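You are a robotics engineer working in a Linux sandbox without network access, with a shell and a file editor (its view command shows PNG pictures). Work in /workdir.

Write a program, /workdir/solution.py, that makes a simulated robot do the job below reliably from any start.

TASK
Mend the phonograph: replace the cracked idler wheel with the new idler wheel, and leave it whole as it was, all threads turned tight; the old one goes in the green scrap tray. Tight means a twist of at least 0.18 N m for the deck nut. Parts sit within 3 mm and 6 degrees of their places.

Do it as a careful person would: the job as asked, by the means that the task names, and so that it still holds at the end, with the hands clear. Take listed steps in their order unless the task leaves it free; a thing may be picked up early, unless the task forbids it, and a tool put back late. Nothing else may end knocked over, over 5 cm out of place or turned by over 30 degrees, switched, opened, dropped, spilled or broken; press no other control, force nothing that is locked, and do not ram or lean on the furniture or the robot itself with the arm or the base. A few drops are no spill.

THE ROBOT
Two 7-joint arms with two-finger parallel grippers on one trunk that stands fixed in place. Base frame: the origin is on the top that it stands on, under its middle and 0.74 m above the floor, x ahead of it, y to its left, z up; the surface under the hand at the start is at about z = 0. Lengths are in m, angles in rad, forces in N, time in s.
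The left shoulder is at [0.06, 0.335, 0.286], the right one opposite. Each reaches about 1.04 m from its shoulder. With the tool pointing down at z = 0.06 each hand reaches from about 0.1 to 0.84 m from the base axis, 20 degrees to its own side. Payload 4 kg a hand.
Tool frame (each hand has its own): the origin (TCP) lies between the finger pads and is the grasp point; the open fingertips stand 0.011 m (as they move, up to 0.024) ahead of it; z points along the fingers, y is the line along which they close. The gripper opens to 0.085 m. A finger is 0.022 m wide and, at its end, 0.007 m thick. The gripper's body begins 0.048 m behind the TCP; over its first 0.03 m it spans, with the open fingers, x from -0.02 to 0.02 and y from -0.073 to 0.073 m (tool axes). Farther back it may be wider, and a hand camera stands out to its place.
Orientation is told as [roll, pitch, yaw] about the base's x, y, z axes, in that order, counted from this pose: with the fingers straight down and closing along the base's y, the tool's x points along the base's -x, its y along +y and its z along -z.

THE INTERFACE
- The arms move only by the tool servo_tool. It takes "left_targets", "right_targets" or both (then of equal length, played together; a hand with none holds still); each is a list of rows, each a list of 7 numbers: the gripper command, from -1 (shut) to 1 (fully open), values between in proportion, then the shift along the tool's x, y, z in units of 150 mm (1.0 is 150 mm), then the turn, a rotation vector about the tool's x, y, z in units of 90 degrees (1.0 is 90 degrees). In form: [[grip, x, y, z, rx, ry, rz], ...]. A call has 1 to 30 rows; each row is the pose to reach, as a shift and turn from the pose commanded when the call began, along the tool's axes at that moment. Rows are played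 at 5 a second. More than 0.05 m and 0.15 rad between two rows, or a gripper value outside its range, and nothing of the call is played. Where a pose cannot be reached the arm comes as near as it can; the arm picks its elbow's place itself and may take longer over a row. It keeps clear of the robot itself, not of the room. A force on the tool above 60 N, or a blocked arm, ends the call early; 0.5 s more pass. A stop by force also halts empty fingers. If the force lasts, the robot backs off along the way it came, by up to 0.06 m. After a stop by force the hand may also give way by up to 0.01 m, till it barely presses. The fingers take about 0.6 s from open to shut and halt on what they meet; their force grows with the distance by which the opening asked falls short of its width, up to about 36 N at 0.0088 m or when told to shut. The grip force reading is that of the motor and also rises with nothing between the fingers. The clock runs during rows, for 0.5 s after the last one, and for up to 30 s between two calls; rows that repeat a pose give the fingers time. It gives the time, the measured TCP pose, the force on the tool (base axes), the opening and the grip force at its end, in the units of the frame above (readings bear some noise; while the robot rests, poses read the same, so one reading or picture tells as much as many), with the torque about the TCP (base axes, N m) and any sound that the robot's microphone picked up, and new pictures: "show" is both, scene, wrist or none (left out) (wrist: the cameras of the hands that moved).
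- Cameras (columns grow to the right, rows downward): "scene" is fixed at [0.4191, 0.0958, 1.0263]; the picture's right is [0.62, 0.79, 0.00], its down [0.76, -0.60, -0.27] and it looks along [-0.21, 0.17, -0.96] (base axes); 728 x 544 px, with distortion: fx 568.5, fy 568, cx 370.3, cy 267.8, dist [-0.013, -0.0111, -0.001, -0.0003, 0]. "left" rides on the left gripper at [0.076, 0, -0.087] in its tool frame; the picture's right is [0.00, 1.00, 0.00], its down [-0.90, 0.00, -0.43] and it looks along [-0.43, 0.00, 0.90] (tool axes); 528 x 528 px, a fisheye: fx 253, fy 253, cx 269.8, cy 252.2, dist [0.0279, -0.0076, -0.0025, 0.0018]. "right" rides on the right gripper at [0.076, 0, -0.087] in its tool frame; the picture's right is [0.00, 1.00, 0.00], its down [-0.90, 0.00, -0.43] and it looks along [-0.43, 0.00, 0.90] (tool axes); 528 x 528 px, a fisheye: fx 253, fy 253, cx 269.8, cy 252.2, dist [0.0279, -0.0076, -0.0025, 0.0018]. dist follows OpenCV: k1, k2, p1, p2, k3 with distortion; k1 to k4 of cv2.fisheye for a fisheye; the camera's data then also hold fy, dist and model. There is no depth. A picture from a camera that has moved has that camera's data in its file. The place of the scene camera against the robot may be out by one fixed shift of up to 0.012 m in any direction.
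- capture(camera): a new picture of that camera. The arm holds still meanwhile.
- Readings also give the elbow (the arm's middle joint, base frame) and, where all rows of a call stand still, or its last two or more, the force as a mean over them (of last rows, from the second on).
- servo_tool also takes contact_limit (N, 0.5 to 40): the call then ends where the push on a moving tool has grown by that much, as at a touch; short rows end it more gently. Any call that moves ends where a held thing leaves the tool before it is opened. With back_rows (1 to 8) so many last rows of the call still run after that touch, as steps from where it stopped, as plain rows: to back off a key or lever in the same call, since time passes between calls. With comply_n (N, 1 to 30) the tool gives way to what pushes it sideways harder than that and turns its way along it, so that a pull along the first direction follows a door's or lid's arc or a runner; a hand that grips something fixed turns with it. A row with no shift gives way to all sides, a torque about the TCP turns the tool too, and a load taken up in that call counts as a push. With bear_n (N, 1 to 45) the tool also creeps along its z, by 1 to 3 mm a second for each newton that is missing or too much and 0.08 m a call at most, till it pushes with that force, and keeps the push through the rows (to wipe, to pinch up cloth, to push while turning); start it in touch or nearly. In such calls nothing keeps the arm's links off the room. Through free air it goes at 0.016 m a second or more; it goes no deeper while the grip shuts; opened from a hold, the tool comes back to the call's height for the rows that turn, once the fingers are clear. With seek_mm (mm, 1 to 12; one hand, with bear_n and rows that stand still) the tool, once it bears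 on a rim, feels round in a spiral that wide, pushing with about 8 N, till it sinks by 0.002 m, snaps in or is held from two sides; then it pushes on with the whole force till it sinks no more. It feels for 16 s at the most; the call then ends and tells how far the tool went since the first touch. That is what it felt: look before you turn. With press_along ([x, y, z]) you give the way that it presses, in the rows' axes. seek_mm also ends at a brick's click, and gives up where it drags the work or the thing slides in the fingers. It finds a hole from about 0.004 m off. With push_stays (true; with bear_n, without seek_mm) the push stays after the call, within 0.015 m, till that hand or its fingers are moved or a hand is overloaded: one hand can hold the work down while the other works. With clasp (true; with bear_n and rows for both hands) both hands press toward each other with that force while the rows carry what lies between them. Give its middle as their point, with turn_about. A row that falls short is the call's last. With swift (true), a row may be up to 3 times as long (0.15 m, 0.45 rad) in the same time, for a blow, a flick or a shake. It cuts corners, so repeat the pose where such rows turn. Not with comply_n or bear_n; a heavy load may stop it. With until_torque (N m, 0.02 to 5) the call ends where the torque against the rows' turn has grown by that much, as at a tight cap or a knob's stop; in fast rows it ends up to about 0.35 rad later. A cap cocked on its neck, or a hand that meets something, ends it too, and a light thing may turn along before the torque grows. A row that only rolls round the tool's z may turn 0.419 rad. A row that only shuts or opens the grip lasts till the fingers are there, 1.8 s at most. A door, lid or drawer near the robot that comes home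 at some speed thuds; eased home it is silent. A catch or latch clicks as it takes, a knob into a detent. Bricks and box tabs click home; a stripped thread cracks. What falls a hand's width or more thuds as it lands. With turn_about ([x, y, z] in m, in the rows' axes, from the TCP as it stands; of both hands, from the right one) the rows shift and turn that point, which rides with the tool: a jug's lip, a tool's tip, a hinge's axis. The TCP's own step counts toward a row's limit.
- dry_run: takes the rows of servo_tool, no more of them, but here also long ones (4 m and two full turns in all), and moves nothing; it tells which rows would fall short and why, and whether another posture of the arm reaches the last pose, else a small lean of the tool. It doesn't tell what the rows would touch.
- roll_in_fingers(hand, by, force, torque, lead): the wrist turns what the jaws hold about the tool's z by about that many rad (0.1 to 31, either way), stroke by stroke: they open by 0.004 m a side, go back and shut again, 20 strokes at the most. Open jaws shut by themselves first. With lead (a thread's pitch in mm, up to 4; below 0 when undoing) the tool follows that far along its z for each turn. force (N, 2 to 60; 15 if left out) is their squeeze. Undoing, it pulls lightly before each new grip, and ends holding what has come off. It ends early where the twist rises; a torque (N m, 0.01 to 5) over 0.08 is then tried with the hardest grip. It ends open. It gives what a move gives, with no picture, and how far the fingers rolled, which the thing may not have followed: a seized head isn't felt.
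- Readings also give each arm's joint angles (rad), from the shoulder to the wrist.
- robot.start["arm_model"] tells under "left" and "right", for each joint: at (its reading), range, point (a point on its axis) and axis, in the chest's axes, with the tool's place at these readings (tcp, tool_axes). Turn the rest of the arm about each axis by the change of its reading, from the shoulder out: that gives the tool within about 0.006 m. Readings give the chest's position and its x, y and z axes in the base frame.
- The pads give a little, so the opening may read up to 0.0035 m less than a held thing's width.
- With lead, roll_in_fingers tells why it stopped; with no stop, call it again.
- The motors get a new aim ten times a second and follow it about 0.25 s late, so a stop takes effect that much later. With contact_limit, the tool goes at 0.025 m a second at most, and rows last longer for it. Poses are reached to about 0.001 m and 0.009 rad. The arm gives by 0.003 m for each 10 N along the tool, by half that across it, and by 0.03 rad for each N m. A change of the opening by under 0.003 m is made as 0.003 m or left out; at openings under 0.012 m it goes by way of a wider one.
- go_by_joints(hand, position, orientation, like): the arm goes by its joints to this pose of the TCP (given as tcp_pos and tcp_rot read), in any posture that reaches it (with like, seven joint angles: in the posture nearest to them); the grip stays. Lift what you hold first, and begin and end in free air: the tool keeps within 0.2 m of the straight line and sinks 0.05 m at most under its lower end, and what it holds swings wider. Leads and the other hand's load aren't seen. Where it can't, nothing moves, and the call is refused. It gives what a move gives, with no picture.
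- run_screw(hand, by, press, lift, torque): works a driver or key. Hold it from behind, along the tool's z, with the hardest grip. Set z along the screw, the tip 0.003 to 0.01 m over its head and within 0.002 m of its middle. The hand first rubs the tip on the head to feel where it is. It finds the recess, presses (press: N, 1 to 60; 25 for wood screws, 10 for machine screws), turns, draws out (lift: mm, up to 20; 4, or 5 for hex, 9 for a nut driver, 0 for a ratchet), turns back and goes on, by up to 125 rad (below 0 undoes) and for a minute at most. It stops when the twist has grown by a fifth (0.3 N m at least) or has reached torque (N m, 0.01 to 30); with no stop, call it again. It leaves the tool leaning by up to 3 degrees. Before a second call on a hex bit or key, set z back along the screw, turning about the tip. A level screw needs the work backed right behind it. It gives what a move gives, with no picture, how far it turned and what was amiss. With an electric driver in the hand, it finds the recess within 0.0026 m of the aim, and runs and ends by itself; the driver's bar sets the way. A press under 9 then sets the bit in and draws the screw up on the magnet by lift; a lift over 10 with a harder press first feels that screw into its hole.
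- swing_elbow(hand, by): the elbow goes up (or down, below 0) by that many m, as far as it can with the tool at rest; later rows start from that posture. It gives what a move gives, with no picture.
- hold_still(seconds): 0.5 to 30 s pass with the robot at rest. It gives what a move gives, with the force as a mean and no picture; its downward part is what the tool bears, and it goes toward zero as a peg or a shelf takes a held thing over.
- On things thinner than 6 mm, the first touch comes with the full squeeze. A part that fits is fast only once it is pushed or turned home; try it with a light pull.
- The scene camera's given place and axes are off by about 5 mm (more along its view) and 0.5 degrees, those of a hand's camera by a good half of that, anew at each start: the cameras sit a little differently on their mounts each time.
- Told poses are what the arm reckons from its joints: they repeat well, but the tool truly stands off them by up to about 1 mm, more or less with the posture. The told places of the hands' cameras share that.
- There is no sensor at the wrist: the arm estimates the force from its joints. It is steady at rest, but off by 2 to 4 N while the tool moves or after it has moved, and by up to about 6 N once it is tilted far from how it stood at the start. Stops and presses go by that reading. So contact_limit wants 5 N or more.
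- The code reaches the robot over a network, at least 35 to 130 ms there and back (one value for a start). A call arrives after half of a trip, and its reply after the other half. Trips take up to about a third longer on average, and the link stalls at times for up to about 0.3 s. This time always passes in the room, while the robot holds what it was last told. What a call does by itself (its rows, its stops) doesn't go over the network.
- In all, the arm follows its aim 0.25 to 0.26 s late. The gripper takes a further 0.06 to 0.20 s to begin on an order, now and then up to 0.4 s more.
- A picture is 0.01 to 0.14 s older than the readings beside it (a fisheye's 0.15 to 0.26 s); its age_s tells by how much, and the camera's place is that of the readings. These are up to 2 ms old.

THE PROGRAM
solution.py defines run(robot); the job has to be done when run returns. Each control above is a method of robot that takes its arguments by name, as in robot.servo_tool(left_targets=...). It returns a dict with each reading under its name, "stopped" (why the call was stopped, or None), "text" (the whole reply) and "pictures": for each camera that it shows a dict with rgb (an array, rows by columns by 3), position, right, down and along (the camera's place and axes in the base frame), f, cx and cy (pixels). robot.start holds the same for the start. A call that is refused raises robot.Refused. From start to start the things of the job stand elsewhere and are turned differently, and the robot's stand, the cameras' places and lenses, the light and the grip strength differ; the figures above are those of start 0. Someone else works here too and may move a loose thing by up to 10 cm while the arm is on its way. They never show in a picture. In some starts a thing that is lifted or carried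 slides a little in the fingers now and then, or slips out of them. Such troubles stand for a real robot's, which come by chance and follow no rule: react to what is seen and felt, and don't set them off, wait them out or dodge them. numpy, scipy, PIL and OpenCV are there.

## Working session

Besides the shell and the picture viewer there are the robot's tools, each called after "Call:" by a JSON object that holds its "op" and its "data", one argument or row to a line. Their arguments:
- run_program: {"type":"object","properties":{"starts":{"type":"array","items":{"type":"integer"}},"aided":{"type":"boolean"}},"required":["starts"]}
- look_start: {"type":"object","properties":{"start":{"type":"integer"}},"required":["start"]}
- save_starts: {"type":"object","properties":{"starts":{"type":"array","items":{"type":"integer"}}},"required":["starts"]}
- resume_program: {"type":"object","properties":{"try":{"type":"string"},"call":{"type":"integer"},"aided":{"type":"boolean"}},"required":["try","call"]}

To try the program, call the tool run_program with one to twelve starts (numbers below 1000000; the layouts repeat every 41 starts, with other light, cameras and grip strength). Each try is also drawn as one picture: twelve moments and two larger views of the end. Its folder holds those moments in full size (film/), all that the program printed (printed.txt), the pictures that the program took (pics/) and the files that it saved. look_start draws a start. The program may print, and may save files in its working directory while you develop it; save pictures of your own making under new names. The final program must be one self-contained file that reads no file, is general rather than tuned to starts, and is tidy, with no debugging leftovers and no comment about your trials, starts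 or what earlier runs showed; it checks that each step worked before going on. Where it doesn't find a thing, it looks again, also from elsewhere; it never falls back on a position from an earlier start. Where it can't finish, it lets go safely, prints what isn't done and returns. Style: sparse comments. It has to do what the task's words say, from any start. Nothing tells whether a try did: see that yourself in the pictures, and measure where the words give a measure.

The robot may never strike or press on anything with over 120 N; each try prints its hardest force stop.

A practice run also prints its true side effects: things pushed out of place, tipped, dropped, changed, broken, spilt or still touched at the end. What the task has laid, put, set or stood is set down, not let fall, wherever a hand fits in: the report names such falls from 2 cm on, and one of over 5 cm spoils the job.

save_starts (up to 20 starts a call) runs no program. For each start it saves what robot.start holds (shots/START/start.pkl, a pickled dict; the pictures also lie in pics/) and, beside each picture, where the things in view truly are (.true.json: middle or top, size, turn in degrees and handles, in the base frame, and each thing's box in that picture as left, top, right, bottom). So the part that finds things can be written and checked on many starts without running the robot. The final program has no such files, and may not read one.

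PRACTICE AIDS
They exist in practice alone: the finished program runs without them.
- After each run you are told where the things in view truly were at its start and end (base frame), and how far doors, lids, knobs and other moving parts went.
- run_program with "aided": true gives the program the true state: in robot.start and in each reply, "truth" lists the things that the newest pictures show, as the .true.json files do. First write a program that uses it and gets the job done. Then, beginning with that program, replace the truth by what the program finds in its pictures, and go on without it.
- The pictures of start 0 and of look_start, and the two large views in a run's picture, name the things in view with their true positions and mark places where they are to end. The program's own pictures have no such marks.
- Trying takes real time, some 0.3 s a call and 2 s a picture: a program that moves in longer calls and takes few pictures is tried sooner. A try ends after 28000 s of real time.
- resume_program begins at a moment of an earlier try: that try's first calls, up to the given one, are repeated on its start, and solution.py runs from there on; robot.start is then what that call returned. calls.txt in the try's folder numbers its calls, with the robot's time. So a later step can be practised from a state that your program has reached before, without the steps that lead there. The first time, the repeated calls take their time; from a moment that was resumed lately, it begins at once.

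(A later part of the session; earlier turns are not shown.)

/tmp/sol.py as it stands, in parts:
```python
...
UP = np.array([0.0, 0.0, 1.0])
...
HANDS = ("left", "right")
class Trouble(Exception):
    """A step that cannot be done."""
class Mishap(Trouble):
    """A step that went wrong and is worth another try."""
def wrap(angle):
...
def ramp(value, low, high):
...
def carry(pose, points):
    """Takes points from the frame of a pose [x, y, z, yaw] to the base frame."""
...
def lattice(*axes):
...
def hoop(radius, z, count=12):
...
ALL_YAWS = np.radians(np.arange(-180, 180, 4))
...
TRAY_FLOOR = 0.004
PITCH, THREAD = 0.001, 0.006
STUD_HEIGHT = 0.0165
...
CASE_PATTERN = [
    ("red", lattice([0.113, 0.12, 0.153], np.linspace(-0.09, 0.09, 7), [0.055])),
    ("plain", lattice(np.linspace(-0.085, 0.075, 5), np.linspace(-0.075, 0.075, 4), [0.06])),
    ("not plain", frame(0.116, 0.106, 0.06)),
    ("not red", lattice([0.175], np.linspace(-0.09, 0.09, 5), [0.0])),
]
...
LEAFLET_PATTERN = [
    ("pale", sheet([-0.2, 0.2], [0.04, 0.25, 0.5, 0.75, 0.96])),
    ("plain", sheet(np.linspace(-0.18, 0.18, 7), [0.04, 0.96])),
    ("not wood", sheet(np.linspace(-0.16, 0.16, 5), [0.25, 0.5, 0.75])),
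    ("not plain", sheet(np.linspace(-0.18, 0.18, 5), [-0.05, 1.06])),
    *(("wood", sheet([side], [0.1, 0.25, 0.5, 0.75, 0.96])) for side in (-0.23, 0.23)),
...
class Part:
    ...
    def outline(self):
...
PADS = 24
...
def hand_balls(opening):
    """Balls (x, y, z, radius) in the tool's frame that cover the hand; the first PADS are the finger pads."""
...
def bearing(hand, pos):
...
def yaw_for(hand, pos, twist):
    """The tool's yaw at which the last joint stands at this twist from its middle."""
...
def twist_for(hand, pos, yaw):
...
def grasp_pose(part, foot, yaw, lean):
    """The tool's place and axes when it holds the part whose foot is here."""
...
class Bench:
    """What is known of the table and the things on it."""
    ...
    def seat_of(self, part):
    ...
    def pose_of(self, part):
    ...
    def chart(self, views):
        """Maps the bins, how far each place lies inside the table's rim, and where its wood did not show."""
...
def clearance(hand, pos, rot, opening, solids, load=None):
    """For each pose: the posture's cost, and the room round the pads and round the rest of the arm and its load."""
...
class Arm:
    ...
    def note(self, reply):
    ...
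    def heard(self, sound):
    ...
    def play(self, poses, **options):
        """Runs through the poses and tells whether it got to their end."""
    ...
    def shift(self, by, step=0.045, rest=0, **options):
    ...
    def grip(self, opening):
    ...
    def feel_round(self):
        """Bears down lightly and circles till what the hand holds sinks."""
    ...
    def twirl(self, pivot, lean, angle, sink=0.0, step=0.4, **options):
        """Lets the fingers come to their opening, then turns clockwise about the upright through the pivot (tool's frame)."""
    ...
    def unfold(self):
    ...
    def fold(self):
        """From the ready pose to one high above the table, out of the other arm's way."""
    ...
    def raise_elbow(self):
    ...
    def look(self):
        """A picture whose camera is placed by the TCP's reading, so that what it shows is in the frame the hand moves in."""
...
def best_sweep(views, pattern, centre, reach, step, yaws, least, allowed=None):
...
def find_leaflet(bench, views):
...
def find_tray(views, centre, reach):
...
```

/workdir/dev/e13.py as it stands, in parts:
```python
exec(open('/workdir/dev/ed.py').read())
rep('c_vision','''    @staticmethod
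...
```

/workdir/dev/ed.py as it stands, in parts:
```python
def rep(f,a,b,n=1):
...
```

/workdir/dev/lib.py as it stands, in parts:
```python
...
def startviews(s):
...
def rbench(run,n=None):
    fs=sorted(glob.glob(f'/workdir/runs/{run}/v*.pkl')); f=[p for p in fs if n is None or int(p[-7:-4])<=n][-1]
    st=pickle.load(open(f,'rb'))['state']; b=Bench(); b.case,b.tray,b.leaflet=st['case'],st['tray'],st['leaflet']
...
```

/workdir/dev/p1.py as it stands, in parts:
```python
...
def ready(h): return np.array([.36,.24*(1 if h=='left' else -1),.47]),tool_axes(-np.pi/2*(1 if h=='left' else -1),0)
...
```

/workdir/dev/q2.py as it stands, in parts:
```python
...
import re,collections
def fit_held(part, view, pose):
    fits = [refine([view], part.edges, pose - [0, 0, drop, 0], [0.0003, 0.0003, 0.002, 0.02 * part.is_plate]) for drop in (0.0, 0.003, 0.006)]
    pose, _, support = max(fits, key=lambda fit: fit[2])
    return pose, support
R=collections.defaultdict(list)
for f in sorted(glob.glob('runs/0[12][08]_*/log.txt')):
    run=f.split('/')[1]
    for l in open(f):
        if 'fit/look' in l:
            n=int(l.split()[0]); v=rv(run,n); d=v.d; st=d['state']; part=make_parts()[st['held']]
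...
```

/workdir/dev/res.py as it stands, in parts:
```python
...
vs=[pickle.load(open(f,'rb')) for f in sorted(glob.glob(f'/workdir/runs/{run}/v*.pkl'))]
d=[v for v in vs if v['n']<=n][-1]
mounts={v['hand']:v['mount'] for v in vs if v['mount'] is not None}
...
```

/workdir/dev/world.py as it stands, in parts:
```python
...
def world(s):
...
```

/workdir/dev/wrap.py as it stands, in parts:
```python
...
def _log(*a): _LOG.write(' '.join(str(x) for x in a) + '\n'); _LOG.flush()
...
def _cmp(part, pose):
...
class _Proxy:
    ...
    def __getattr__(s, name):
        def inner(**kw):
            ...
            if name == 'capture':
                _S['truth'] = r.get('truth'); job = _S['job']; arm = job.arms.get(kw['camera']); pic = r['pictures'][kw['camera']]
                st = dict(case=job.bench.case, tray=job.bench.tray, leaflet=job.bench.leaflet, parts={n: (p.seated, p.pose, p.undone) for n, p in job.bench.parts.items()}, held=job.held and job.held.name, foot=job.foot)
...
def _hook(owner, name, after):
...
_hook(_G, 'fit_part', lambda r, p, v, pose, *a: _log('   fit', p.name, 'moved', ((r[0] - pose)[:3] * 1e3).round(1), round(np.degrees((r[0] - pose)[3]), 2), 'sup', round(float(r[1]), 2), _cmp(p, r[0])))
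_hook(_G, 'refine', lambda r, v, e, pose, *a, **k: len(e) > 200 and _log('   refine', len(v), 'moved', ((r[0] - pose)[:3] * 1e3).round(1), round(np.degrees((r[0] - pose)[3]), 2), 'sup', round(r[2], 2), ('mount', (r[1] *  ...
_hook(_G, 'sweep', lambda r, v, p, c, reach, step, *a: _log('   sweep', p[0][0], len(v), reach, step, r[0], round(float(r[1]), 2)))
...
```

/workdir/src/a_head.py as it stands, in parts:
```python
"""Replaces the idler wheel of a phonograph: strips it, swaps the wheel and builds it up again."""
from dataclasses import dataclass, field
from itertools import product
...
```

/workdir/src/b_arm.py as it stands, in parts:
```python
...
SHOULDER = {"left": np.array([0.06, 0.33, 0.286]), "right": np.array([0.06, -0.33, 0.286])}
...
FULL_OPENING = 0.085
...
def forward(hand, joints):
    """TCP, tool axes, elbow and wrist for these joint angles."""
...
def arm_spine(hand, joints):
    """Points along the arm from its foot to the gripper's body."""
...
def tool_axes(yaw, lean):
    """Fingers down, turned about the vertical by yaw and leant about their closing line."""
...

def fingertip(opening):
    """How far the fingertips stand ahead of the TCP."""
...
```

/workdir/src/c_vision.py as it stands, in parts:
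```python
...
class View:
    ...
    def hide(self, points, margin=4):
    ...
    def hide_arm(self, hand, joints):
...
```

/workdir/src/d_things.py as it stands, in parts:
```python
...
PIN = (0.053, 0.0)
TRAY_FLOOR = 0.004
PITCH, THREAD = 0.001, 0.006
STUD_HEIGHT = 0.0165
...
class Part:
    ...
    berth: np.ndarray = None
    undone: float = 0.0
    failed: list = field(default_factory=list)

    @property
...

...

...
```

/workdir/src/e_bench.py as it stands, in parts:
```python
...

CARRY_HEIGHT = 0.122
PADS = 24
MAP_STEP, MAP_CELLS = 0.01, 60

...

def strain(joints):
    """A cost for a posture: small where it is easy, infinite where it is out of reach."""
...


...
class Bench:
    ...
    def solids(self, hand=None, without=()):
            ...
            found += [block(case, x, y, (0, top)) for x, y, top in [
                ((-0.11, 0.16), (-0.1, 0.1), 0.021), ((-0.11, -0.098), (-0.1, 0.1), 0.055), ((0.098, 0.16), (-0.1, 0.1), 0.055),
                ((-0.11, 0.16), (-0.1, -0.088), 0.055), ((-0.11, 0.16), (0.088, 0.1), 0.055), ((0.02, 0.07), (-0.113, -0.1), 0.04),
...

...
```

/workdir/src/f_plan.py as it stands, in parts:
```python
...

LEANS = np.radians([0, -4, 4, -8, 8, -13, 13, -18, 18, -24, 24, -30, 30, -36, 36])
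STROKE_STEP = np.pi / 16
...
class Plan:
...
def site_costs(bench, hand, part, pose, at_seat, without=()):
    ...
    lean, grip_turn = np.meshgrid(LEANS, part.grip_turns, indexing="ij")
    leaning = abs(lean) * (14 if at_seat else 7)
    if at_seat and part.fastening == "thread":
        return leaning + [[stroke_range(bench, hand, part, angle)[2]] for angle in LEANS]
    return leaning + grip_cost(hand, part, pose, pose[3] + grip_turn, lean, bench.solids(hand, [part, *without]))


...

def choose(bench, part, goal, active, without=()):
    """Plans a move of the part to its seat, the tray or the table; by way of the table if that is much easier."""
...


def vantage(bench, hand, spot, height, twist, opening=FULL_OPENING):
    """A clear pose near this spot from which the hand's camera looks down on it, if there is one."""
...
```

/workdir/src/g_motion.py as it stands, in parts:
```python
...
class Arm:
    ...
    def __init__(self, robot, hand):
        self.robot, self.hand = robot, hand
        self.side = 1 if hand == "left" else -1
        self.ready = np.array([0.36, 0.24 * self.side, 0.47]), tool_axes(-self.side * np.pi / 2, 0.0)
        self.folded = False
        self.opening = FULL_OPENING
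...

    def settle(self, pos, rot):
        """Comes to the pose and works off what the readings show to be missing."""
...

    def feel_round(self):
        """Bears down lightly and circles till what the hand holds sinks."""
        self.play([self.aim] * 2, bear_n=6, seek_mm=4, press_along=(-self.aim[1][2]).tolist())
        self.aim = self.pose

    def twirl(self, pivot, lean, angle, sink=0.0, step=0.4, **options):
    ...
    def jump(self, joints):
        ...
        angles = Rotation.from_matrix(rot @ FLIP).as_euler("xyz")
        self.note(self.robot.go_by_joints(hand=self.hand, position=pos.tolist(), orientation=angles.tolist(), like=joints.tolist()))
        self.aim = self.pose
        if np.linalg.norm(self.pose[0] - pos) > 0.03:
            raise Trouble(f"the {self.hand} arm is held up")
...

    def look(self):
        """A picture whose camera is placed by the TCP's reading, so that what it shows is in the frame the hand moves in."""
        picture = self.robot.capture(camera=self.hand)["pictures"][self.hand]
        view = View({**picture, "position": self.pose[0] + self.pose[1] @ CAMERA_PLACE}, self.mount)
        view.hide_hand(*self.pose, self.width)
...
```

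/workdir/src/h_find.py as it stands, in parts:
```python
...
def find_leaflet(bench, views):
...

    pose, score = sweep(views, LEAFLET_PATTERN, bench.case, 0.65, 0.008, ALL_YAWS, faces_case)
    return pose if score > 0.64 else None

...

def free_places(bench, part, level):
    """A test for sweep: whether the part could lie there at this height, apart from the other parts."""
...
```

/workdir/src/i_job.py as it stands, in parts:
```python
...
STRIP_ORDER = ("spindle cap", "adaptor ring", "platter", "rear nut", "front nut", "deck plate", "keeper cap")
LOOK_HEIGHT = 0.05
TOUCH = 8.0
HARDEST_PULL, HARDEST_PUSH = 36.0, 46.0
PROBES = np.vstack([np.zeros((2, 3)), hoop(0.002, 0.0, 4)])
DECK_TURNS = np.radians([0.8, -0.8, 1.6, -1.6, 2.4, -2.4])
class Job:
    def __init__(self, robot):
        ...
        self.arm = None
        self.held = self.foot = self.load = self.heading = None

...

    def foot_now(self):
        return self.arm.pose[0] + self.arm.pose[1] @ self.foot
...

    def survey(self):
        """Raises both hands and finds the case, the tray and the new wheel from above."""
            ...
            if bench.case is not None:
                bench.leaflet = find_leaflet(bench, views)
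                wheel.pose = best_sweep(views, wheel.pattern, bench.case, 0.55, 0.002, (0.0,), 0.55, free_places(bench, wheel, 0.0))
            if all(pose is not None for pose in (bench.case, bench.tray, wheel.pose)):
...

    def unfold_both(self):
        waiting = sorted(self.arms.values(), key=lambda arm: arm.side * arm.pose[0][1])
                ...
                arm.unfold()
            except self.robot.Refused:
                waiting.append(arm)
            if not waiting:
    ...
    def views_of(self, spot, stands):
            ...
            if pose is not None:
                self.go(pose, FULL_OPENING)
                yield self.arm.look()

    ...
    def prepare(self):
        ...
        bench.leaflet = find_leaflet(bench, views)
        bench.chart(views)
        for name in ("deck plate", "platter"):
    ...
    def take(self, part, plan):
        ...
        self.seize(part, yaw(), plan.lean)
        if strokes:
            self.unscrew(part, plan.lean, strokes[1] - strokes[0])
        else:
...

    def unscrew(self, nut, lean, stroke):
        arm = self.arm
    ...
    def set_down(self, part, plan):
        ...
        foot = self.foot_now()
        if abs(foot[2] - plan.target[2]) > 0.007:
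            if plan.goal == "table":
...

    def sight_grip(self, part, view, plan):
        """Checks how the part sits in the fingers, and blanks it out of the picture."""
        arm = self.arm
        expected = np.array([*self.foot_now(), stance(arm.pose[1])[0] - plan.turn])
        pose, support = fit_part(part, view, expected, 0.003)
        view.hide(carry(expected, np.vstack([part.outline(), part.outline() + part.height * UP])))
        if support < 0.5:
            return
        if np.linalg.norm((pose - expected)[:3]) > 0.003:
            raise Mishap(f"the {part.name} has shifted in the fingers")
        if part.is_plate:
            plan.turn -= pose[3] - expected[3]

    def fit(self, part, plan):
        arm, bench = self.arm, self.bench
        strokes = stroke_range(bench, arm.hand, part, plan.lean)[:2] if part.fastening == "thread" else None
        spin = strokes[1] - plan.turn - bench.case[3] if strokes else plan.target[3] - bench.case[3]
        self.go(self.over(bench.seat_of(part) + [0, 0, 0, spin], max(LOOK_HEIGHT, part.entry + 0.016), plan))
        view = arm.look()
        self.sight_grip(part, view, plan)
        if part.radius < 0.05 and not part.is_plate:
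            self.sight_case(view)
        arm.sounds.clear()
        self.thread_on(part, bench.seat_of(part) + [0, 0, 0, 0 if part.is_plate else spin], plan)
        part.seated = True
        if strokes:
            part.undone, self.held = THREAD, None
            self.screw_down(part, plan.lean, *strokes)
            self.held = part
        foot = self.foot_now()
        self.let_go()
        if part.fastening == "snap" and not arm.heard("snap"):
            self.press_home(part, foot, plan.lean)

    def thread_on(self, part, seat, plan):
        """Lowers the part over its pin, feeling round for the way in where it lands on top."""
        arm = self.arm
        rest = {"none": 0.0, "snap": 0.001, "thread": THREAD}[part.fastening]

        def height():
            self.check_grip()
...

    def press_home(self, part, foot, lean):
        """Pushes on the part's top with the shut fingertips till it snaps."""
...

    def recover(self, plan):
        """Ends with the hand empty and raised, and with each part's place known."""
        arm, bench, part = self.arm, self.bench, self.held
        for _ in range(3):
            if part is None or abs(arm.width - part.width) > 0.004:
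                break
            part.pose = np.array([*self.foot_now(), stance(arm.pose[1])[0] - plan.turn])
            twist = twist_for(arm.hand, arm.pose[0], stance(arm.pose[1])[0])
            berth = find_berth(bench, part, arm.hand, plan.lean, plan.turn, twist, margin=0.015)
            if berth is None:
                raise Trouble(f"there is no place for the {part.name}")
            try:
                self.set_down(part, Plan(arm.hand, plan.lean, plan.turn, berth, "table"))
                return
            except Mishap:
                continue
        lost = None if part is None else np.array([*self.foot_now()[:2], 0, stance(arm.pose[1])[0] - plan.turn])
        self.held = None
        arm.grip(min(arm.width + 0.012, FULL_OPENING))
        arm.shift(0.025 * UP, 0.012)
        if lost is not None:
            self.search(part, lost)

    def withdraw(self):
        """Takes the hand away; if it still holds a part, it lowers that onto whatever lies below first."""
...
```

View /workdir/pics/q6.png

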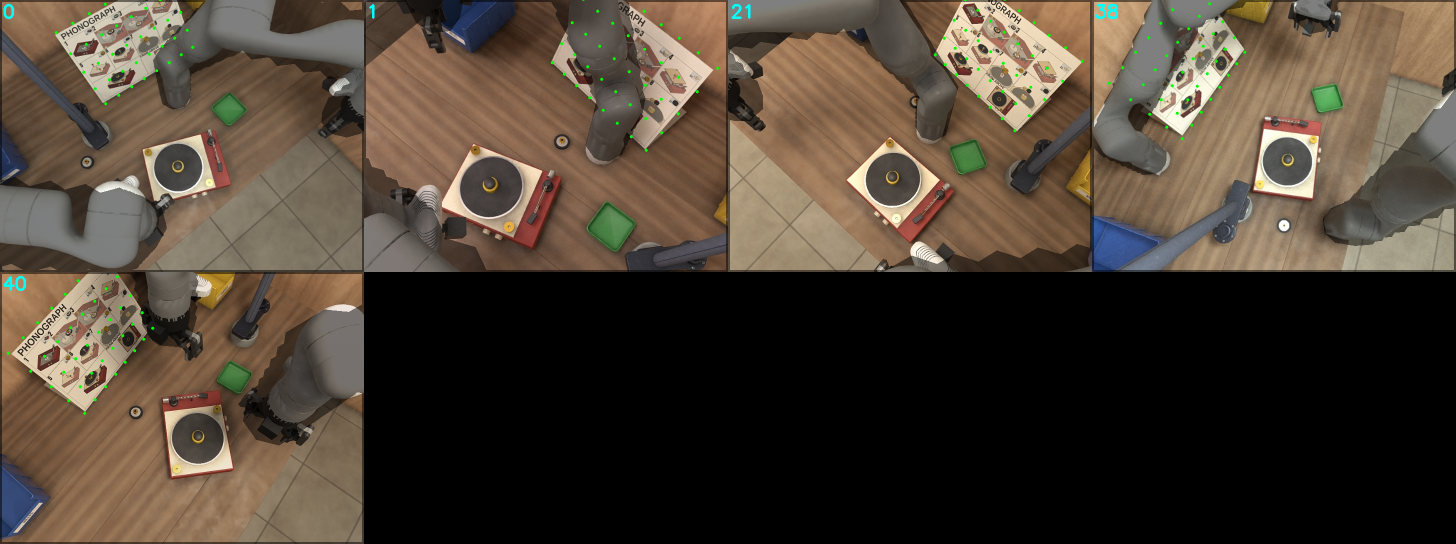

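```bash
cd /workdir; cat > dev/e14.py <<'E'
exec(open('/workdir/dev/ed.py').read())
# ---- bench
rep('e_bench','''def strain(joints):''','''def arm_solids(hand, joints, opening):
    pos, rot, _, _ = forward(hand, joints)
    balls = [(pos + rot @ ball[:3], ball[3]) for ball in hand_balls(opening)[PADS:]]
    balls += [(centre, 0.055) for centre in arm_spine(hand, joints)[8:-2]]
    return [(centre, np.eye(3), radius * UP, radius) for centre, radius in balls]


def strain(joints):''')
rep('e_bench','''CARRY_HEIGHT = 0.122
''','''CARRY_HEIGHT = 0.122
LOOK_HEIGHT = 0.05
''')
rep('e_bench','''(0.16), (-0.1, 0.1), 0.021)'''[1:] if 0 else '''((-0.11, 0.16), (-0.1, 0.1), 0.021), ''','''((-0.11, 0.16), (-0.1, 0.1), CASE_FLOOR), ''')
rep('d_things','''TRAY_FLOOR = 0.004
''','''CASE_FLOOR, TRAY_FLOOR = 0.021, 0.004
''')
rep('d_things','''    undone: float = 0.0
''','''    undone: float = 0.0
    lifts_case: bool = False
''')
rep('b_arm','''def fingertip(''','''def ready_pose(hand):
    side = np.sign(SHOULDER[hand][1])
    return np.array([0.36, 0.24 * side, 0.47]), tool_axes(-side * np.pi / 2, 0.0)


def fingertip(''')
# ---- plan
rep('f_plan','-36, 36])','-36, 36, -42, 42])')
rep('f_plan','''    leaning = abs(lean) * (14 if at_seat else 7)
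    if at_seat and part.fastening == "thread":
        return leaning + [[stroke_range(bench, hand, part, angle)[2]] for angle in LEANS]
    return leaning + grip_cost(hand, part, pose, pose[3] + grip_turn, lean, bench.solids(hand, [part, *without]))
''','''    cost = abs(lean) * (14 if at_seat else 7)
    if at_seat and part.fastening == "thread":
        return cost + [[stroke_range(bench, hand, part, angle)[2]] for angle in LEANS]
    if part.seated and part.fastening == "snap":
        cost += 8 * ramp(bearing(hand, pose)[1], 0.5, 0.68)  # an outstretched arm pulls weakly
    return cost + grip_cost(hand, part, pose, pose[3] + grip_turn, lean, bench.solids(hand, [part, *without]))
''')
s=open('/workdir/src/f_plan.py').read()
a=s.index('def choose('); b=s.index('def vantage(')
s=s[:a]+'''def plan_to_goal(bench, part, goal, start, end):
    """The cheapest move to the seat or the tray; by way of the table if that is much easier."""
    turning = np.full((part.sides,) * 2, np.inf if part.is_plate else 2.0 * ("wheel" not in part.name))
    np.fill_diagonal(turning, 0)
    direct = start[..., None] + end[..., None, :] + turning
    plan = None
    if np.isfinite(end.min()) and direct.min() > start.min() + end.min() + 3.5:
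        h, lean, _ = np.unravel_index(np.argmin(end), end.shape)
        plan = plan_to_table(bench, part, start, (HANDS[h], LEANS[lean]))
    if plan is None and np.isfinite(direct.min()):
        h, lean, i, j = np.unravel_index(np.argmin(direct), direct.shape)
        turns = part.grip_turns
        plan = Plan(HANDS[h], LEANS[lean], turns[i], goal_pose(bench, part, goal) + [0, 0, 0, turns[j] - turns[i]], goal)
    return plan


def passable(bench, part, plan, without):
    """Whether the hand has a way to the part, and on from there to its target."""
    pose, hand = bench.pose_of(part), plan.hand
    first, last = pose[3] + plan.turn, plan.target[3] + plan.turn
    if part.fastening == "thread" and (part.seated or plan.goal == "seat"):
        yaw = stroke_range(bench, hand, part, plan.lean)[1]
        first, last = (yaw, last) if part.seated else (first, yaw)
    (pos, rot), (end, end_rot) = grasp_pose(part, pose, first, plan.lean), grasp_pose(part, plan.target, last, plan.lean)
    load = (carry(pose, part.outline()) - pos) @ rot
    solids, above = bench.solids(hand, [part, *without]), LOOK_HEIGHT * UP
    return (route(hand, ready_pose(hand), (pos + above, rot), part.opening, solids) is not None
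            and route(hand, (pos + above, rot), (end + above, end_rot), part.width, solids, load) is not None)


def choose(bench, part, goal, active, without=()):
    """Plans a move of the part to its seat, the tray or the table."""
    pose = bench.pose_of(part)
    start = np.array([site_costs(bench, hand, part, pose, part.seated, without) + 1.2 * (hand != active) for hand in HANDS])
    end = None
    if goal != "table":
        end = np.array([site_costs(bench, hand, part, goal_pose(bench, part, goal), goal == "seat") for hand in HANDS])
    for _ in range(16):
        plan = plan_to_table(bench, part, start) if end is None else plan_to_goal(bench, part, goal, start, end)
        if plan is None:
            break
        if passable(bench, part, plan, without):
            return plan
        costs = start[HANDS.index(plan.hand)]
        costs += 0.3 + (LEANS == plan.lean)[:, None]
        costs[LEANS == plan.lean, part.grip_turns == plan.turn] = np.inf
    raise Trouble(f"no hand can bring the {part.name} to the {goal}")


def bracings(bench, hand, other_arm):
    """Poses from which the shut fingertips can sink onto the phonograph, well clear of the other arm; the easiest first."""
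    platter = bench.parts["platter"]
    spots = carry(bench.case, hoop(0.06, platter.seat[2] + platter.slab if platter.seated else CASE_FLOOR, 16))
    index, twist, lean = lattice(range(len(spots)), np.arange(-7, 8) * 0.3, LEANS).T
    spots = spots[index.astype(int)]
    rot = tool_axes(yaw_for(hand, spots, twist), lean)
    pos = spots + np.multiply.outer(0.011 * abs(np.sin(lean)) + 0.012, UP) - fingertip(0.0) * rot[..., 2]
    cost = 2 * abs(lean)
    for lift in (0.0, 0.04, 0.1):
        posture, pads, body = clearance(hand, pos + lift * UP, rot, 0.0, bench.solids(hand))
        room = np.minimum(*clearance(hand, pos + lift * UP, rot, 0.0, other_arm)[1:]) if lift == 0 else 0.1
        cost += np.where((np.minimum(pads, body) > 0.006) & (room > 0.02), posture / 3 + 4 * ramp(room, 0.07, 0.02), np.inf)
    return [(pos[i], rot[i]) for i in np.argsort(cost)[:min(np.isfinite(cost).sum(), 40):4]]


'''+s[b:]
open('/workdir/src/f_plan.py','w').write(s)
# ---- motion
rep('g_motion','''        self.side = 1 if hand == "left" else -1
        self.ready = np.array([0.36, 0.24 * self.side, 0.47]), tool_axes(-self.side * np.pi / 2, 0.0)
''','''        self.side = np.sign(SHOULDER[hand][1])
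        self.ready = ready_pose(hand)
''')
rep('g_motion','''    def settle(self''','''    def travel(self, pose, opening, solids, load=None):
        """Goes to the pose clear of the solids, and tells whether it got there."""
        for _ in range(3):
            self.aim = self.pose
            path = route(self.hand, self.aim, pose, opening, solids, load)
            if path is None:
                via = self.ready[0], tool_axes(stance(self.ready[1])[0], stance(pose[1])[1])
                legs = [route(self.hand, *leg, opening, solids, load) for leg in ((self.aim, via), (via, pose))]
                if None in legs:
                    return False
                path = legs[0] + legs[1]
            self.play(path + [pose] * 2)
            if np.linalg.norm(self.pose[0] - pose[0]) < 0.006:
                return True
            if "left the tool" in self.stopped:
                break
        return False

    def settle(self''')
rep('g_motion','''    def feel_round(self):
        """Bears down lightly and circles till what the hand holds sinks."""
        self.play([self.aim] * 2, bear_n=6, seek_mm=4, press_along=(-self.aim[1][2]).tolist())
        self.aim = self.pose
''','''    def bear_down(self, force, rows, **options):
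        self.play([self.aim] * rows, bear_n=force, press_along=(-self.aim[1][2]).tolist(), **options)
        self.aim = self.pose
''')
rep('g_motion','''        self.note(self.robot.go_by_joints(hand=self.hand, position=pos.tolist(), orientation=angles.tolist(), like=joints.tolist()))
        self.aim = self.pose
''','''        try:
            reply = self.robot.go_by_joints(hand=self.hand, position=pos.tolist(), orientation=angles.tolist(), like=joints.tolist())
        except self.robot.Refused as refusal:
            raise Mishap(f"the {self.hand} arm has no room to swing") from refusal
        self.note(reply)
        self.aim = self.pose
''')
rep('g_motion','''    def look(self):
        """A picture whose camera is placed by the TCP's reading, so that what it shows is in the frame the hand moves in."""
        picture = self.robot.capture(camera=self.hand)["pictures"][self.hand]
''','''    def look(self, picture=None):
        """A picture whose camera is placed by the TCP's reading, so that what it shows is in the frame the hand moves in."""
        picture = picture or self.robot.capture(camera=self.hand)["pictures"][self.hand]
''')
# ---- find
rep('h_find','''    pose, score = sweep(views, LEAFLET_PATTERN, bench.case, 0.65, 0.008, ALL_YAWS, faces_case)
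    return pose if score > 0.64 else None''','''    yaws = bench.case[3] + np.radians(np.arange(-60, 61, 3))
    pose, score = sweep(views, LEAFLET_PATTERN, bench.case, 0.65, 0.008, yaws, faces_case)
    return pose if score > 0.6 else None''')
rep('h_find','''def free_places(''','''def fit_held(part, view, pose):
    """Likewise for a part in the fingers, where it may have slid down."""
    fits = [refine([view], part.edges, pose - [0, 0, drop, 0], [0.0003, 0.0003, 0.002, 0.02 * part.is_plate])
            for drop in (0.0, 0.003, 0.006)]
    pose, _, support = max(fits, key=lambda fit: fit[2])
    return pose, support


def free_places(''')
# ---- job
rep('i_job','''LOOK_HEIGHT = 0.05
TOUCH = 8.0
HARDEST_PULL, HARDEST_PUSH = 36.0, 46.0
''','''TOUCH, HOLD_DOWN, HARDEST_PULL, HARDEST_PUSH = 8.0, 28.0, 40.0, 46.0
''')
s=open('/workdir/src/i_job.py').read()
def cut(a,b,new):
    global s
    i=s.index(a); j=s.index(b,i); s=s[:i]+new+s[j:]
cut('        self.held = self.foot','    def foot_now','''        self.held = self.foot = self.load = self.origin = self.heading = None

    # -- getting about

    def other_than(self, arm):
        return next(other for other in self.arms.values() if other is not arm)

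    def use(self, hand):
        arm = self.arms[hand]
        other = self.other_than(arm)
        if not other.folded:
            self.arm = other
            self.go(other.ready, FULL_OPENING)
            other.fold()
        if arm.folded:
            arm.unfold()
        self.arm = arm

    def go(self, pose, opening=None):
        """Travels clear of everything, with what the hand holds."""
        arm, part, load = self.arm, self.held, self.load
        self.heading = arm.hand, *pose
        if part is None:
            arm.raise_elbow()
            arm.opening, load = opening, None
        arrived = arm.travel(pose, part.width if part else opening, self.bench.solids(arm.hand, [part]), load)
        self.check_grip()
        if not arrived:
            raise Mishap(f"the {arm.hand} hand finds no way")

''')
cut('    def survey(','    def unfold_both','''    def without_arms(self, views):
        for view, arm in product(views, self.arms.values()):
            view.hide_arm(arm.hand, arm.joints)
        return views

    def survey(self):
        """Raises both hands and finds the case, the leaflet, the tray and the new wheel from above."""
        bench, wheel, first = self.bench, self.bench.parts["new wheel"], self.robot.start["pictures"]
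        wide = self.without_arms([View(first["scene"]), *(arm.look(first[hand]) for hand, arm in self.arms.items())])
        for arm in self.arms.values():
            azimuth, radius = bearing(arm.hand, arm.aim[0])
            inward = max(radius - 0.5, 0) * np.array([np.cos(azimuth), np.sin(azimuth), 0])
            arm.shift((0.42 - arm.aim[0][2]) * UP - inward)
        self.unfold_both()
        wide += self.without_arms([View(self.robot.capture(camera="scene")["pictures"]["scene"])])
        views = self.without_arms([arm.look() for arm in self.arms.values()])
        lookouts = product((0.38, 0.26), ([0.45, 0.0, 0], [0.25, 0.0, 0], [0.45, 0.45, 0], [0.15, 0.6, 0]), HANDS)
        while True:
            if bench.case is None:
                bench.case = best_sweep(views, CASE_PATTERN, (0.35, 0), 0.6, 0.006, ALL_YAWS, 0.75)
            if bench.tray is None:
                bench.tray = find_tray(views, (0.3, 0), 0.7)
            if bench.case is not None:
                bench.leaflet = find_leaflet(bench, wide + views)
                wheel.pose = best_sweep(views, wheel.pattern, bench.case, 0.55, 0.002, (0.0,), 0.55, free_places(bench, wheel, 0.0))
            if all(pose is not None for pose in (bench.case, bench.tray, wheel.pose)):
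                return wide + views
            height, spot, hand = next(lookouts, (None, None, None))
            if hand is None:
                raise Trouble("the phonograph, the tray or the new wheel is not to be seen")
            self.use(hand)
            views += self.views_of(np.multiply(spot, [1, self.arm.side, 1]), [(height, 0.0)])

''')
s=s.replace('''            except self.robot.Refused:
                waiting.append(arm)''','''            except Mishap:
                waiting.append(arm)''')
s=s.replace('''                self.go(pose, FULL_OPENING)
                yield self.arm.look()''','''                self.go(pose, FULL_OPENING)
                yield from self.without_arms([self.arm.look()])''')
s=s.replace('''        bench.leaflet = find_leaflet(bench, views)
        bench.chart(views)''','''        bench.chart(views)''')
cut('''        if strokes:
            self.unscrew(''','    def unscrew','''        self.origin = None if part.seated else part.pose
        if strokes:
            self.unscrew(part, plan.lean, strokes[1] - strokes[0])
        elif part.seated and part.lifts_case:
            with self.case_held_down():
                self.lift(part)
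        else:
            self.lift(part)
        part.pose = np.array([*self.foot_now(), stance(arm.pose[1])[0] - plan.turn])
        part.seated, part.berth, part.lifts_case, self.held = False, None, False, part
        self.load = (carry(part.pose, part.outline()) - arm.pose[0]) @ arm.pose[1]
        self.check_grip()

    @contextmanager
    def case_held_down(self):
        """Has the other hand bear on the phonograph meanwhile."""
        arm, helper = self.arm, self.other_than(self.arm)
        in_the_way = arm_solids(arm.hand, arm.joints, arm.width)
        solids = self.bench.solids(helper.hand) + in_the_way
        helper.unfold()
        try:
            helper.grip(0.0)
            if not any(helper.travel(pose, 0.0, solids) for pose in bracings(self.bench, helper.hand, in_the_way)):
                raise Mishap("the other hand cannot hold the phonograph down")
            helper.shift(-0.018 * UP, 0.002, contact_limit=TOUCH)
            helper.bear_down(HOLD_DOWN, 8, push_stays=True)
            yield
        finally:
            helper.shift(0.02 * UP, 0.005)
            if not helper.travel(helper.ready, 0.0, solids):
                raise Trouble("the other hand finds no way back")
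            helper.fold()

    def lift(self, part):
        arm = self.arm
        arm.grip(0.0)
        if abs(arm.width - part.width) > 0.004:
            raise Mishap(f"the fingers missed the {part.name}")
        start = arm.aim
        if part.seated and part.fastening == "snap":
            free = self.pull_off(part)
        else:
            free = arm.shift((part.entry * part.seated + 0.006) * UP, 0.005, contact_limit=14) or arm.width < part.width - 0.004
        if not free:
            if arm.width > part.width - 0.004:
                arm.play(line(arm.aim, start, 0.003), contact_limit=30)
            raise Mishap(f"the {part.name} does not come off")

    def pull_off(self, part):
        """Pulls ever harder, giving way to what pushes the hand sideways, and tells whether the part came free."""
        arm = self.arm
        arm.sounds.clear()
        level, slack, pull = arm.pose[0][2], arm.force, np.zeros(3)
        for _ in range(11):
            arm.shift(0.002 * UP + 0.0002 * pull * [1, 1, 0], 0.001, rest=1)
            pull, risen = arm.force - slack, arm.pose[0][2] > level + 0.0015
            if risen or pull[2] < -HARDEST_PULL:
                break
        free = arm.heard("pop") or risen and pull[2] > -7 and arm.width > part.width - 0.004
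        part.lifts_case |= risen and not free
        return free

''')
s=s.replace("abs(foot[2] - plan.target[2]) > 0.007","abs(foot[2] - plan.target[2]) > 0.009")
cut('    def sight_grip','    def press_home','''    def sight_grip(self, part, view, plan):
        """Finds how the part sits in the fingers, and blanks it out of the picture."""
        arm = self.arm
        expected = np.array([*self.foot_now(), stance(arm.pose[1])[0] - plan.turn])
        pose, support = fit_held(part, view, expected)
        view.hide(carry(expected, np.vstack([part.outline() - 0.005 * UP, part.outline() + part.height * UP])))
        if support < 0.5:
            return
        change = pose - expected
        if np.linalg.norm(change[:2]) > 0.003:
            raise Mishap(f"the {part.name} has shifted in the fingers")
        if change[2] < -0.0027:
            self.foot = self.foot + change[2] * arm.pose[1][2]
            self.load = self.load + change[2] * arm.pose[1][2]
        if part.is_plate:
            plan.turn -= change[3]

    def fit(self, part, plan):
        arm, bench = self.arm, self.bench
        strokes = stroke_range(bench, arm.hand, part, plan.lean)[:2] if part.fastening == "thread" else None
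        spin = strokes[1] - plan.turn - bench.case[3] if strokes else plan.target[3] - bench.case[3]
        spin *= not part.is_plate
        for probe in PROBES:
            self.go(self.over(bench.seat_of(part) + [0, 0, 0, spin], max(LOOK_HEIGHT, part.entry + 0.016), plan))
            view = arm.look()
            self.sight_grip(part, view, plan)
            if part.radius < 0.05 and not part.is_plate:
                self.sight_case(view)
            arm.sounds.clear()
            if self.thread_on(part, bench.seat_of(part) + [*probe, spin], plan):
                break
        else:
            raise Mishap(f"the {part.name} does not go onto its pin")
        part.seated = True
        if strokes:
            part.undone, self.held = THREAD, None
            self.screw_down(part, plan.lean, *strokes)
            self.held = part
        foot = self.foot_now()
        self.let_go()
        if part.fastening == "snap" and not arm.heard("snap"):
            self.press_home(part, foot, plan.lean)

    def thread_on(self, part, seat, plan):
        """Lowers the part over its pin, feeling round for the way in if it lands on top, and tells whether it went down."""
        arm = self.arm
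        rest = {"none": 0.0, "snap": 0.001, "thread": THREAD}[part.fastening]
        down = rest + min(0.004, (part.entry - rest) / 2)

        def height():
            self.check_grip()
            return self.foot_now()[2] - seat[2]

        def lower():
            arm.shift((rest - 0.006 - height()) * UP, 0.002, contact_limit=TOUCH)

        arm.settle(*self.over(seat, part.entry + 0.005, plan))
        lower()
        if height() > max(down, part.entry - 0.003):
            arm.bear_down(6, 2, seek_mm=4)
            if rest + 0.002 < height() < part.entry - 0.002:
                lower()
        for angle in DECK_TURNS if part.is_plate else ():
            if down < height() < STUD_HEIGHT + 0.005:
                arm.shift((STUD_HEIGHT + 0.003 - height()) * UP, 0.004)
                arm.twirl(self.foot, plan.lean, wrap(stance(arm.aim[1])[0] - plan.turn - seat[3] - angle))
                lower()
        if height() < down:
            return True
        arm.shift((part.entry + 0.008 - height()) * UP, 0.004)
        return False

''')
cut('    def recover','    def withdraw','''    def recover(self, plan):
        """Ends with the hand empty and raised, and with each part's place known."""
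        arm, bench, part = self.arm, self.bench, self.held
        for margin in (0.025, None, 0.012, 0.012):
            if part is None or abs(arm.width - part.width) > 0.004:
                break
            part.pose = np.array([*self.foot_now(), stance(arm.pose[1])[0] - plan.turn])
            twist = twist_for(arm.hand, arm.pose[0], stance(arm.pose[1])[0])
            berth = find_berth(bench, part, arm.hand, plan.lean, plan.turn, twist, margin=margin) if margin else self.origin
            if berth is not None:
                with suppress(Mishap):
                    self.set_down(part, Plan(arm.hand, plan.lean, plan.turn, berth, "table"))
                    return
        if part is not None and abs(arm.width - part.width) < 0.004:
            raise Trouble(f"there is no place for the {part.name}")
        lost = None if part is None else np.array([*self.foot_now()[:2], 0, stance(arm.pose[1])[0] - plan.turn])
        self.held = None
        arm.grip(min(arm.width + 0.012, FULL_OPENING))
        arm.shift(0.025 * UP, 0.012)
        if lost is not None:
            self.search(part, lost)

''')
open('/workdir/src/i_job.py','w').write(s)
rep('a_head','from dataclasses','from contextlib import contextmanager, suppress\nfrom dataclasses')
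E
cp -r src /tmp/src_before_e14; python dev/e14.py && python - <<'E'
exec(open('/workdir/dev/ed.py').read())
rep('/workdir/dev/wrap.py',"""                _S['truth'] = r.get('truth'); job""","""                if kw['camera'] == 'scene': _log(_S['n'], _S['t'], 'scene'); _pk.dump(None, open(f"v{_S['n']:03d}.pkl", 'wb')); return r
                _S['truth'] = r.get('truth'); job""")
rep('/workdir/dev/wrap.py',"""_hook(_G, 'refine',""","""_hook(_G, 'fit_held', lambda r, p, v, pose: _log('   fit', p.name, 'moved', ((r[0] - pose)[:3] * 1e3).round(1), round(np.degrees((r[0] - pose)[3]), 2), 'sup', round(float(r[1]), 2), _cmp(p, r[0])))
_hook(_G, 'refine',""")
rep('/workdir/dev/wrap.py',"len(e) > 200 and _log","len(e) > 200 and not (len(a) and a[0][2]) and _log")
rep('/workdir/dev/res.py',"d=[v for v","vs=[v for v in vs if v]\nd=[v for v")
rep('/workdir/dev/lib.py',"if n is None or int(p[-7:-4])<=n][-1]","if n is None or int(p[4+len(p.rsplit('/',1)[0])-2:-4])<=n][-1]")
E
dev/mk.sh dev; cat > dev/remap.py <<'E'
exec(open('dev/lib.py').read())
for s in map(int,sys.argv[1:]):
    w=world(s); b=Bench(); b.case=np.r_[w['c'],0,w['yaw']]; b.tray=np.r_[w['tray'],0,w['tray_yaw']]; b.parts['new wheel'].pose=np.r_[w['new'],0,0.3]
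    st=load(f'/workdir/shots/{s}/start.pkl'); vs=startviews(s)
    for v in vs:
        for h in HANDS: v.hide_arm(h,st[h+'_joint angles'])
    b.leaflet=np.r_[w['leaf']['centre'][:2],0,np.radians(w['leaf']['yaw'])] if w['leaf'] else find_leaflet(b,vs)
    b.chart(vs); pickle.dump((b.map_centre,b.room,b.doubt,b.bins,b.leaflet),open(f'dev/map{s}.pkl','wb'))
E
(python dev/remap.py $(seq 0 20) & python dev/remap.py $(seq 21 40); wait); (python dev/p1.py $(seq 0 20) > /tmp/a.txt &  python dev/p1.py $(seq 21 40) > /tmp/b.txt; wait); cat /tmp/a.txt /tmp/b.txt | sed 's/\[180\]//g'
```

```text
1758 solution.py
0 scL arL ppL rnL fnL dpL kcL owL-13 nwL kcL dpL fnL rnL ppL arL scL 10s 0.7
1 scR arR ppR rnR fnR dpR kcR owL nwL-8!GO kcR dpR fnR rnR ppR arR scR 10s 1.0
2 scR arR ppR rnR fnR dpR kcR owR nwL kcL dpR fnR rnR ppR arR scR 11s 1.2
3 scL arL ppR rnR fnR dpL kcL owL nwL kcL dpL fnL rnL ppR arR scR 13s 1.1
4 scR arR ppR-4 rnR fnR dpR kcR owR nwL kcL dpR fnR rnR ppL arR scR 11s 0.8
5 scL arL ppR rnR fnR dpR4 kcR owR nwR kcR dpR4 fnR rnR ppR arR scR 14s 1.6
6 scL arL ppL rnL fnL dpL kcL owR-4 nwR kcR dpR fnL rnL ppL arL scL 11s 0.8
7 scL arL ppL-4 rnL fnL dpR kcR owR nwL kcL dpR fnR rnR ppL-4 arL scL 14s 1.1
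8 scL arL ppL rnL fnL dpL kcL owR nwR kcR dpR fnL rnL ppL arL scL 10s 0.8
9 scR arR ppR rnR fnR dpR kcR owR nwL kcR dpR fnR rnR ppR arR scR 12s 0.8
10 scR arR ppR rnR fnR dpR kcR owR nwL-24* nwL kcR dpR fnR rnR ppR arR scR 11s 0.9
11 scL arL ppL rnL fnL dpL4 kcL owL nwL kcL dpR fnL rnL ppL arL scL 11s 0.9
12 scL arL ppR rnR fnL[90] dpL kcL owL* owR nwL kcL dpL fnL[90] rnR ppR arR scR 12s 0.9
13 scL arL ppL rnL fnL dpL kcL owL nwR4 kcL dpL fnL rnL ppL arL scL 10s 0.8
14 scL arL ppL rnL fnL dpL kcL owL nwL kcL dpL fnL rnL ppL arL scL 10s 0.8
15 scL arL ppL rnL fnL dpL kcL owL nwL kcL dpL fnL rnL ppL arL scL 10s 0.8
16 scR arR ppR rnR fnR dpR kcR owR nwR kcR dpR fnR rnR ppR arR scR 10s 0.8
17 scL arL ppL rnL fnL dpL kcL owL nwL kcL dpL fnL rnL ppL arL scL 10s 0.9
18 scL arL ppL rnL fnL dpL kcL owL nwL kcL dpL fnL rnL ppL arL scL 10s 1.0
19 scL arL ppR8 rnR fnR dpL kcL owL nwL kcL dpL fnL[90] rnR ppR8 arR scL 11s 0.9
20 scL arL ppR rnR fnR dpL kcL owL nwL kcL dpL fnL rnR ppR arR scL 11s 1.1
21 scR-4 arL ppR-4 rnR-24[90] fnR dpL kcR-4 owL nwR-30* nwL kcR-4 dpL fnR rnR-24[90] ppR-4 arL scR-4 11s 0.8
22 scR arR ppR rnR fnL dpR kcR owR nwR kcR dpR fnL rnR ppR arR scR 12s 1.3
23 scR arR ppR rnR fnR dpR kcR owR nwL kcL dpR fnR rnR ppR arR scR 11s 1.0
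24 scR arR ppR rnR fnR dpR kcR owR nwL kcR dpR fnR rnR ppR arR scR 11s 1.0
25 scR arR ppR rnR fnR dpR kcR owR nwR kcR dpR fnR rnR ppR arR scR 11s 0.8
26 scL arL ppL rnL[90] fnL dpL kcL owL nwL kcL dpL fnL rnL[90] ppL arL scL 11s 1.0
27 scL arL ppL rnL fnL[90] dpL kcR owR-8 nwL kcR dpR fnL[90] rnL ppL arL scL 10s 1.1
28 scL arL ppL rnL fnL dpL kcL owL nwL kcL dpL fnL rnL ppL arL scL 11s 0.9
29 scL arL ppL rnL fnR[135] dpL-4 kcL-4 owR nwL-4 kcR dpL-4 fnR[135] rnL ppL arL scL 11s 0.9
30 scL arL ppL rnL fnL dpL kcL owL nwL kcL dpL fnL rnL ppL arL scL 18s 3.4
31 scL arL ppL rnL fnL dpL kcL owL nwR kcL dpL fnL rnL ppL arL scL 10s 0.8
32 scR arR ppR rnR fnR dpR kcR owR nwL kcL dpR fnR rnR ppR arR scR 10s 1.1
33 scL arL ppL rnL fnL dpL kcL owL nwL kcL dpL fnL rnL ppL arL scL 10s 0.8
34 scL-4 arR ppL-4 rnL fnR[45] dpR kcL-8 owR-4 nwL-18* nwR kcL* kcR dpR fnR[45] rnL ppL-4 arR scL-4 12s 1.1
35 scL arL ppL rnL fnL dpL kcL owR nwL kcL dpL fnL rnL ppL arL scL 10s 1.1
36 scL arL ppL rnL fnL dpL kcL owR nwR kcR dpL fnL rnL ppL arL scL 10s 1.0
37 scL arL ppL rnL fnL dpL kcL owL nwL4 kcL dpL fnL rnL ppL arL scL 10s 1.0
38 scL arL ppL rnL[45] fnL dpL kcL owL nwL kcL dpL fnL rnL[45] ppL arL scL 11s 1.1
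39 scL arL ppL rnL fnL dpL kcL owL nwL kcL dpL fnL rnL ppL arL scL 10s 1.1
40 scL arL ppL rnL fnL dpL kcL owL nwL kcL dpL fnL rnL ppL arL scL 10s 0.8
```

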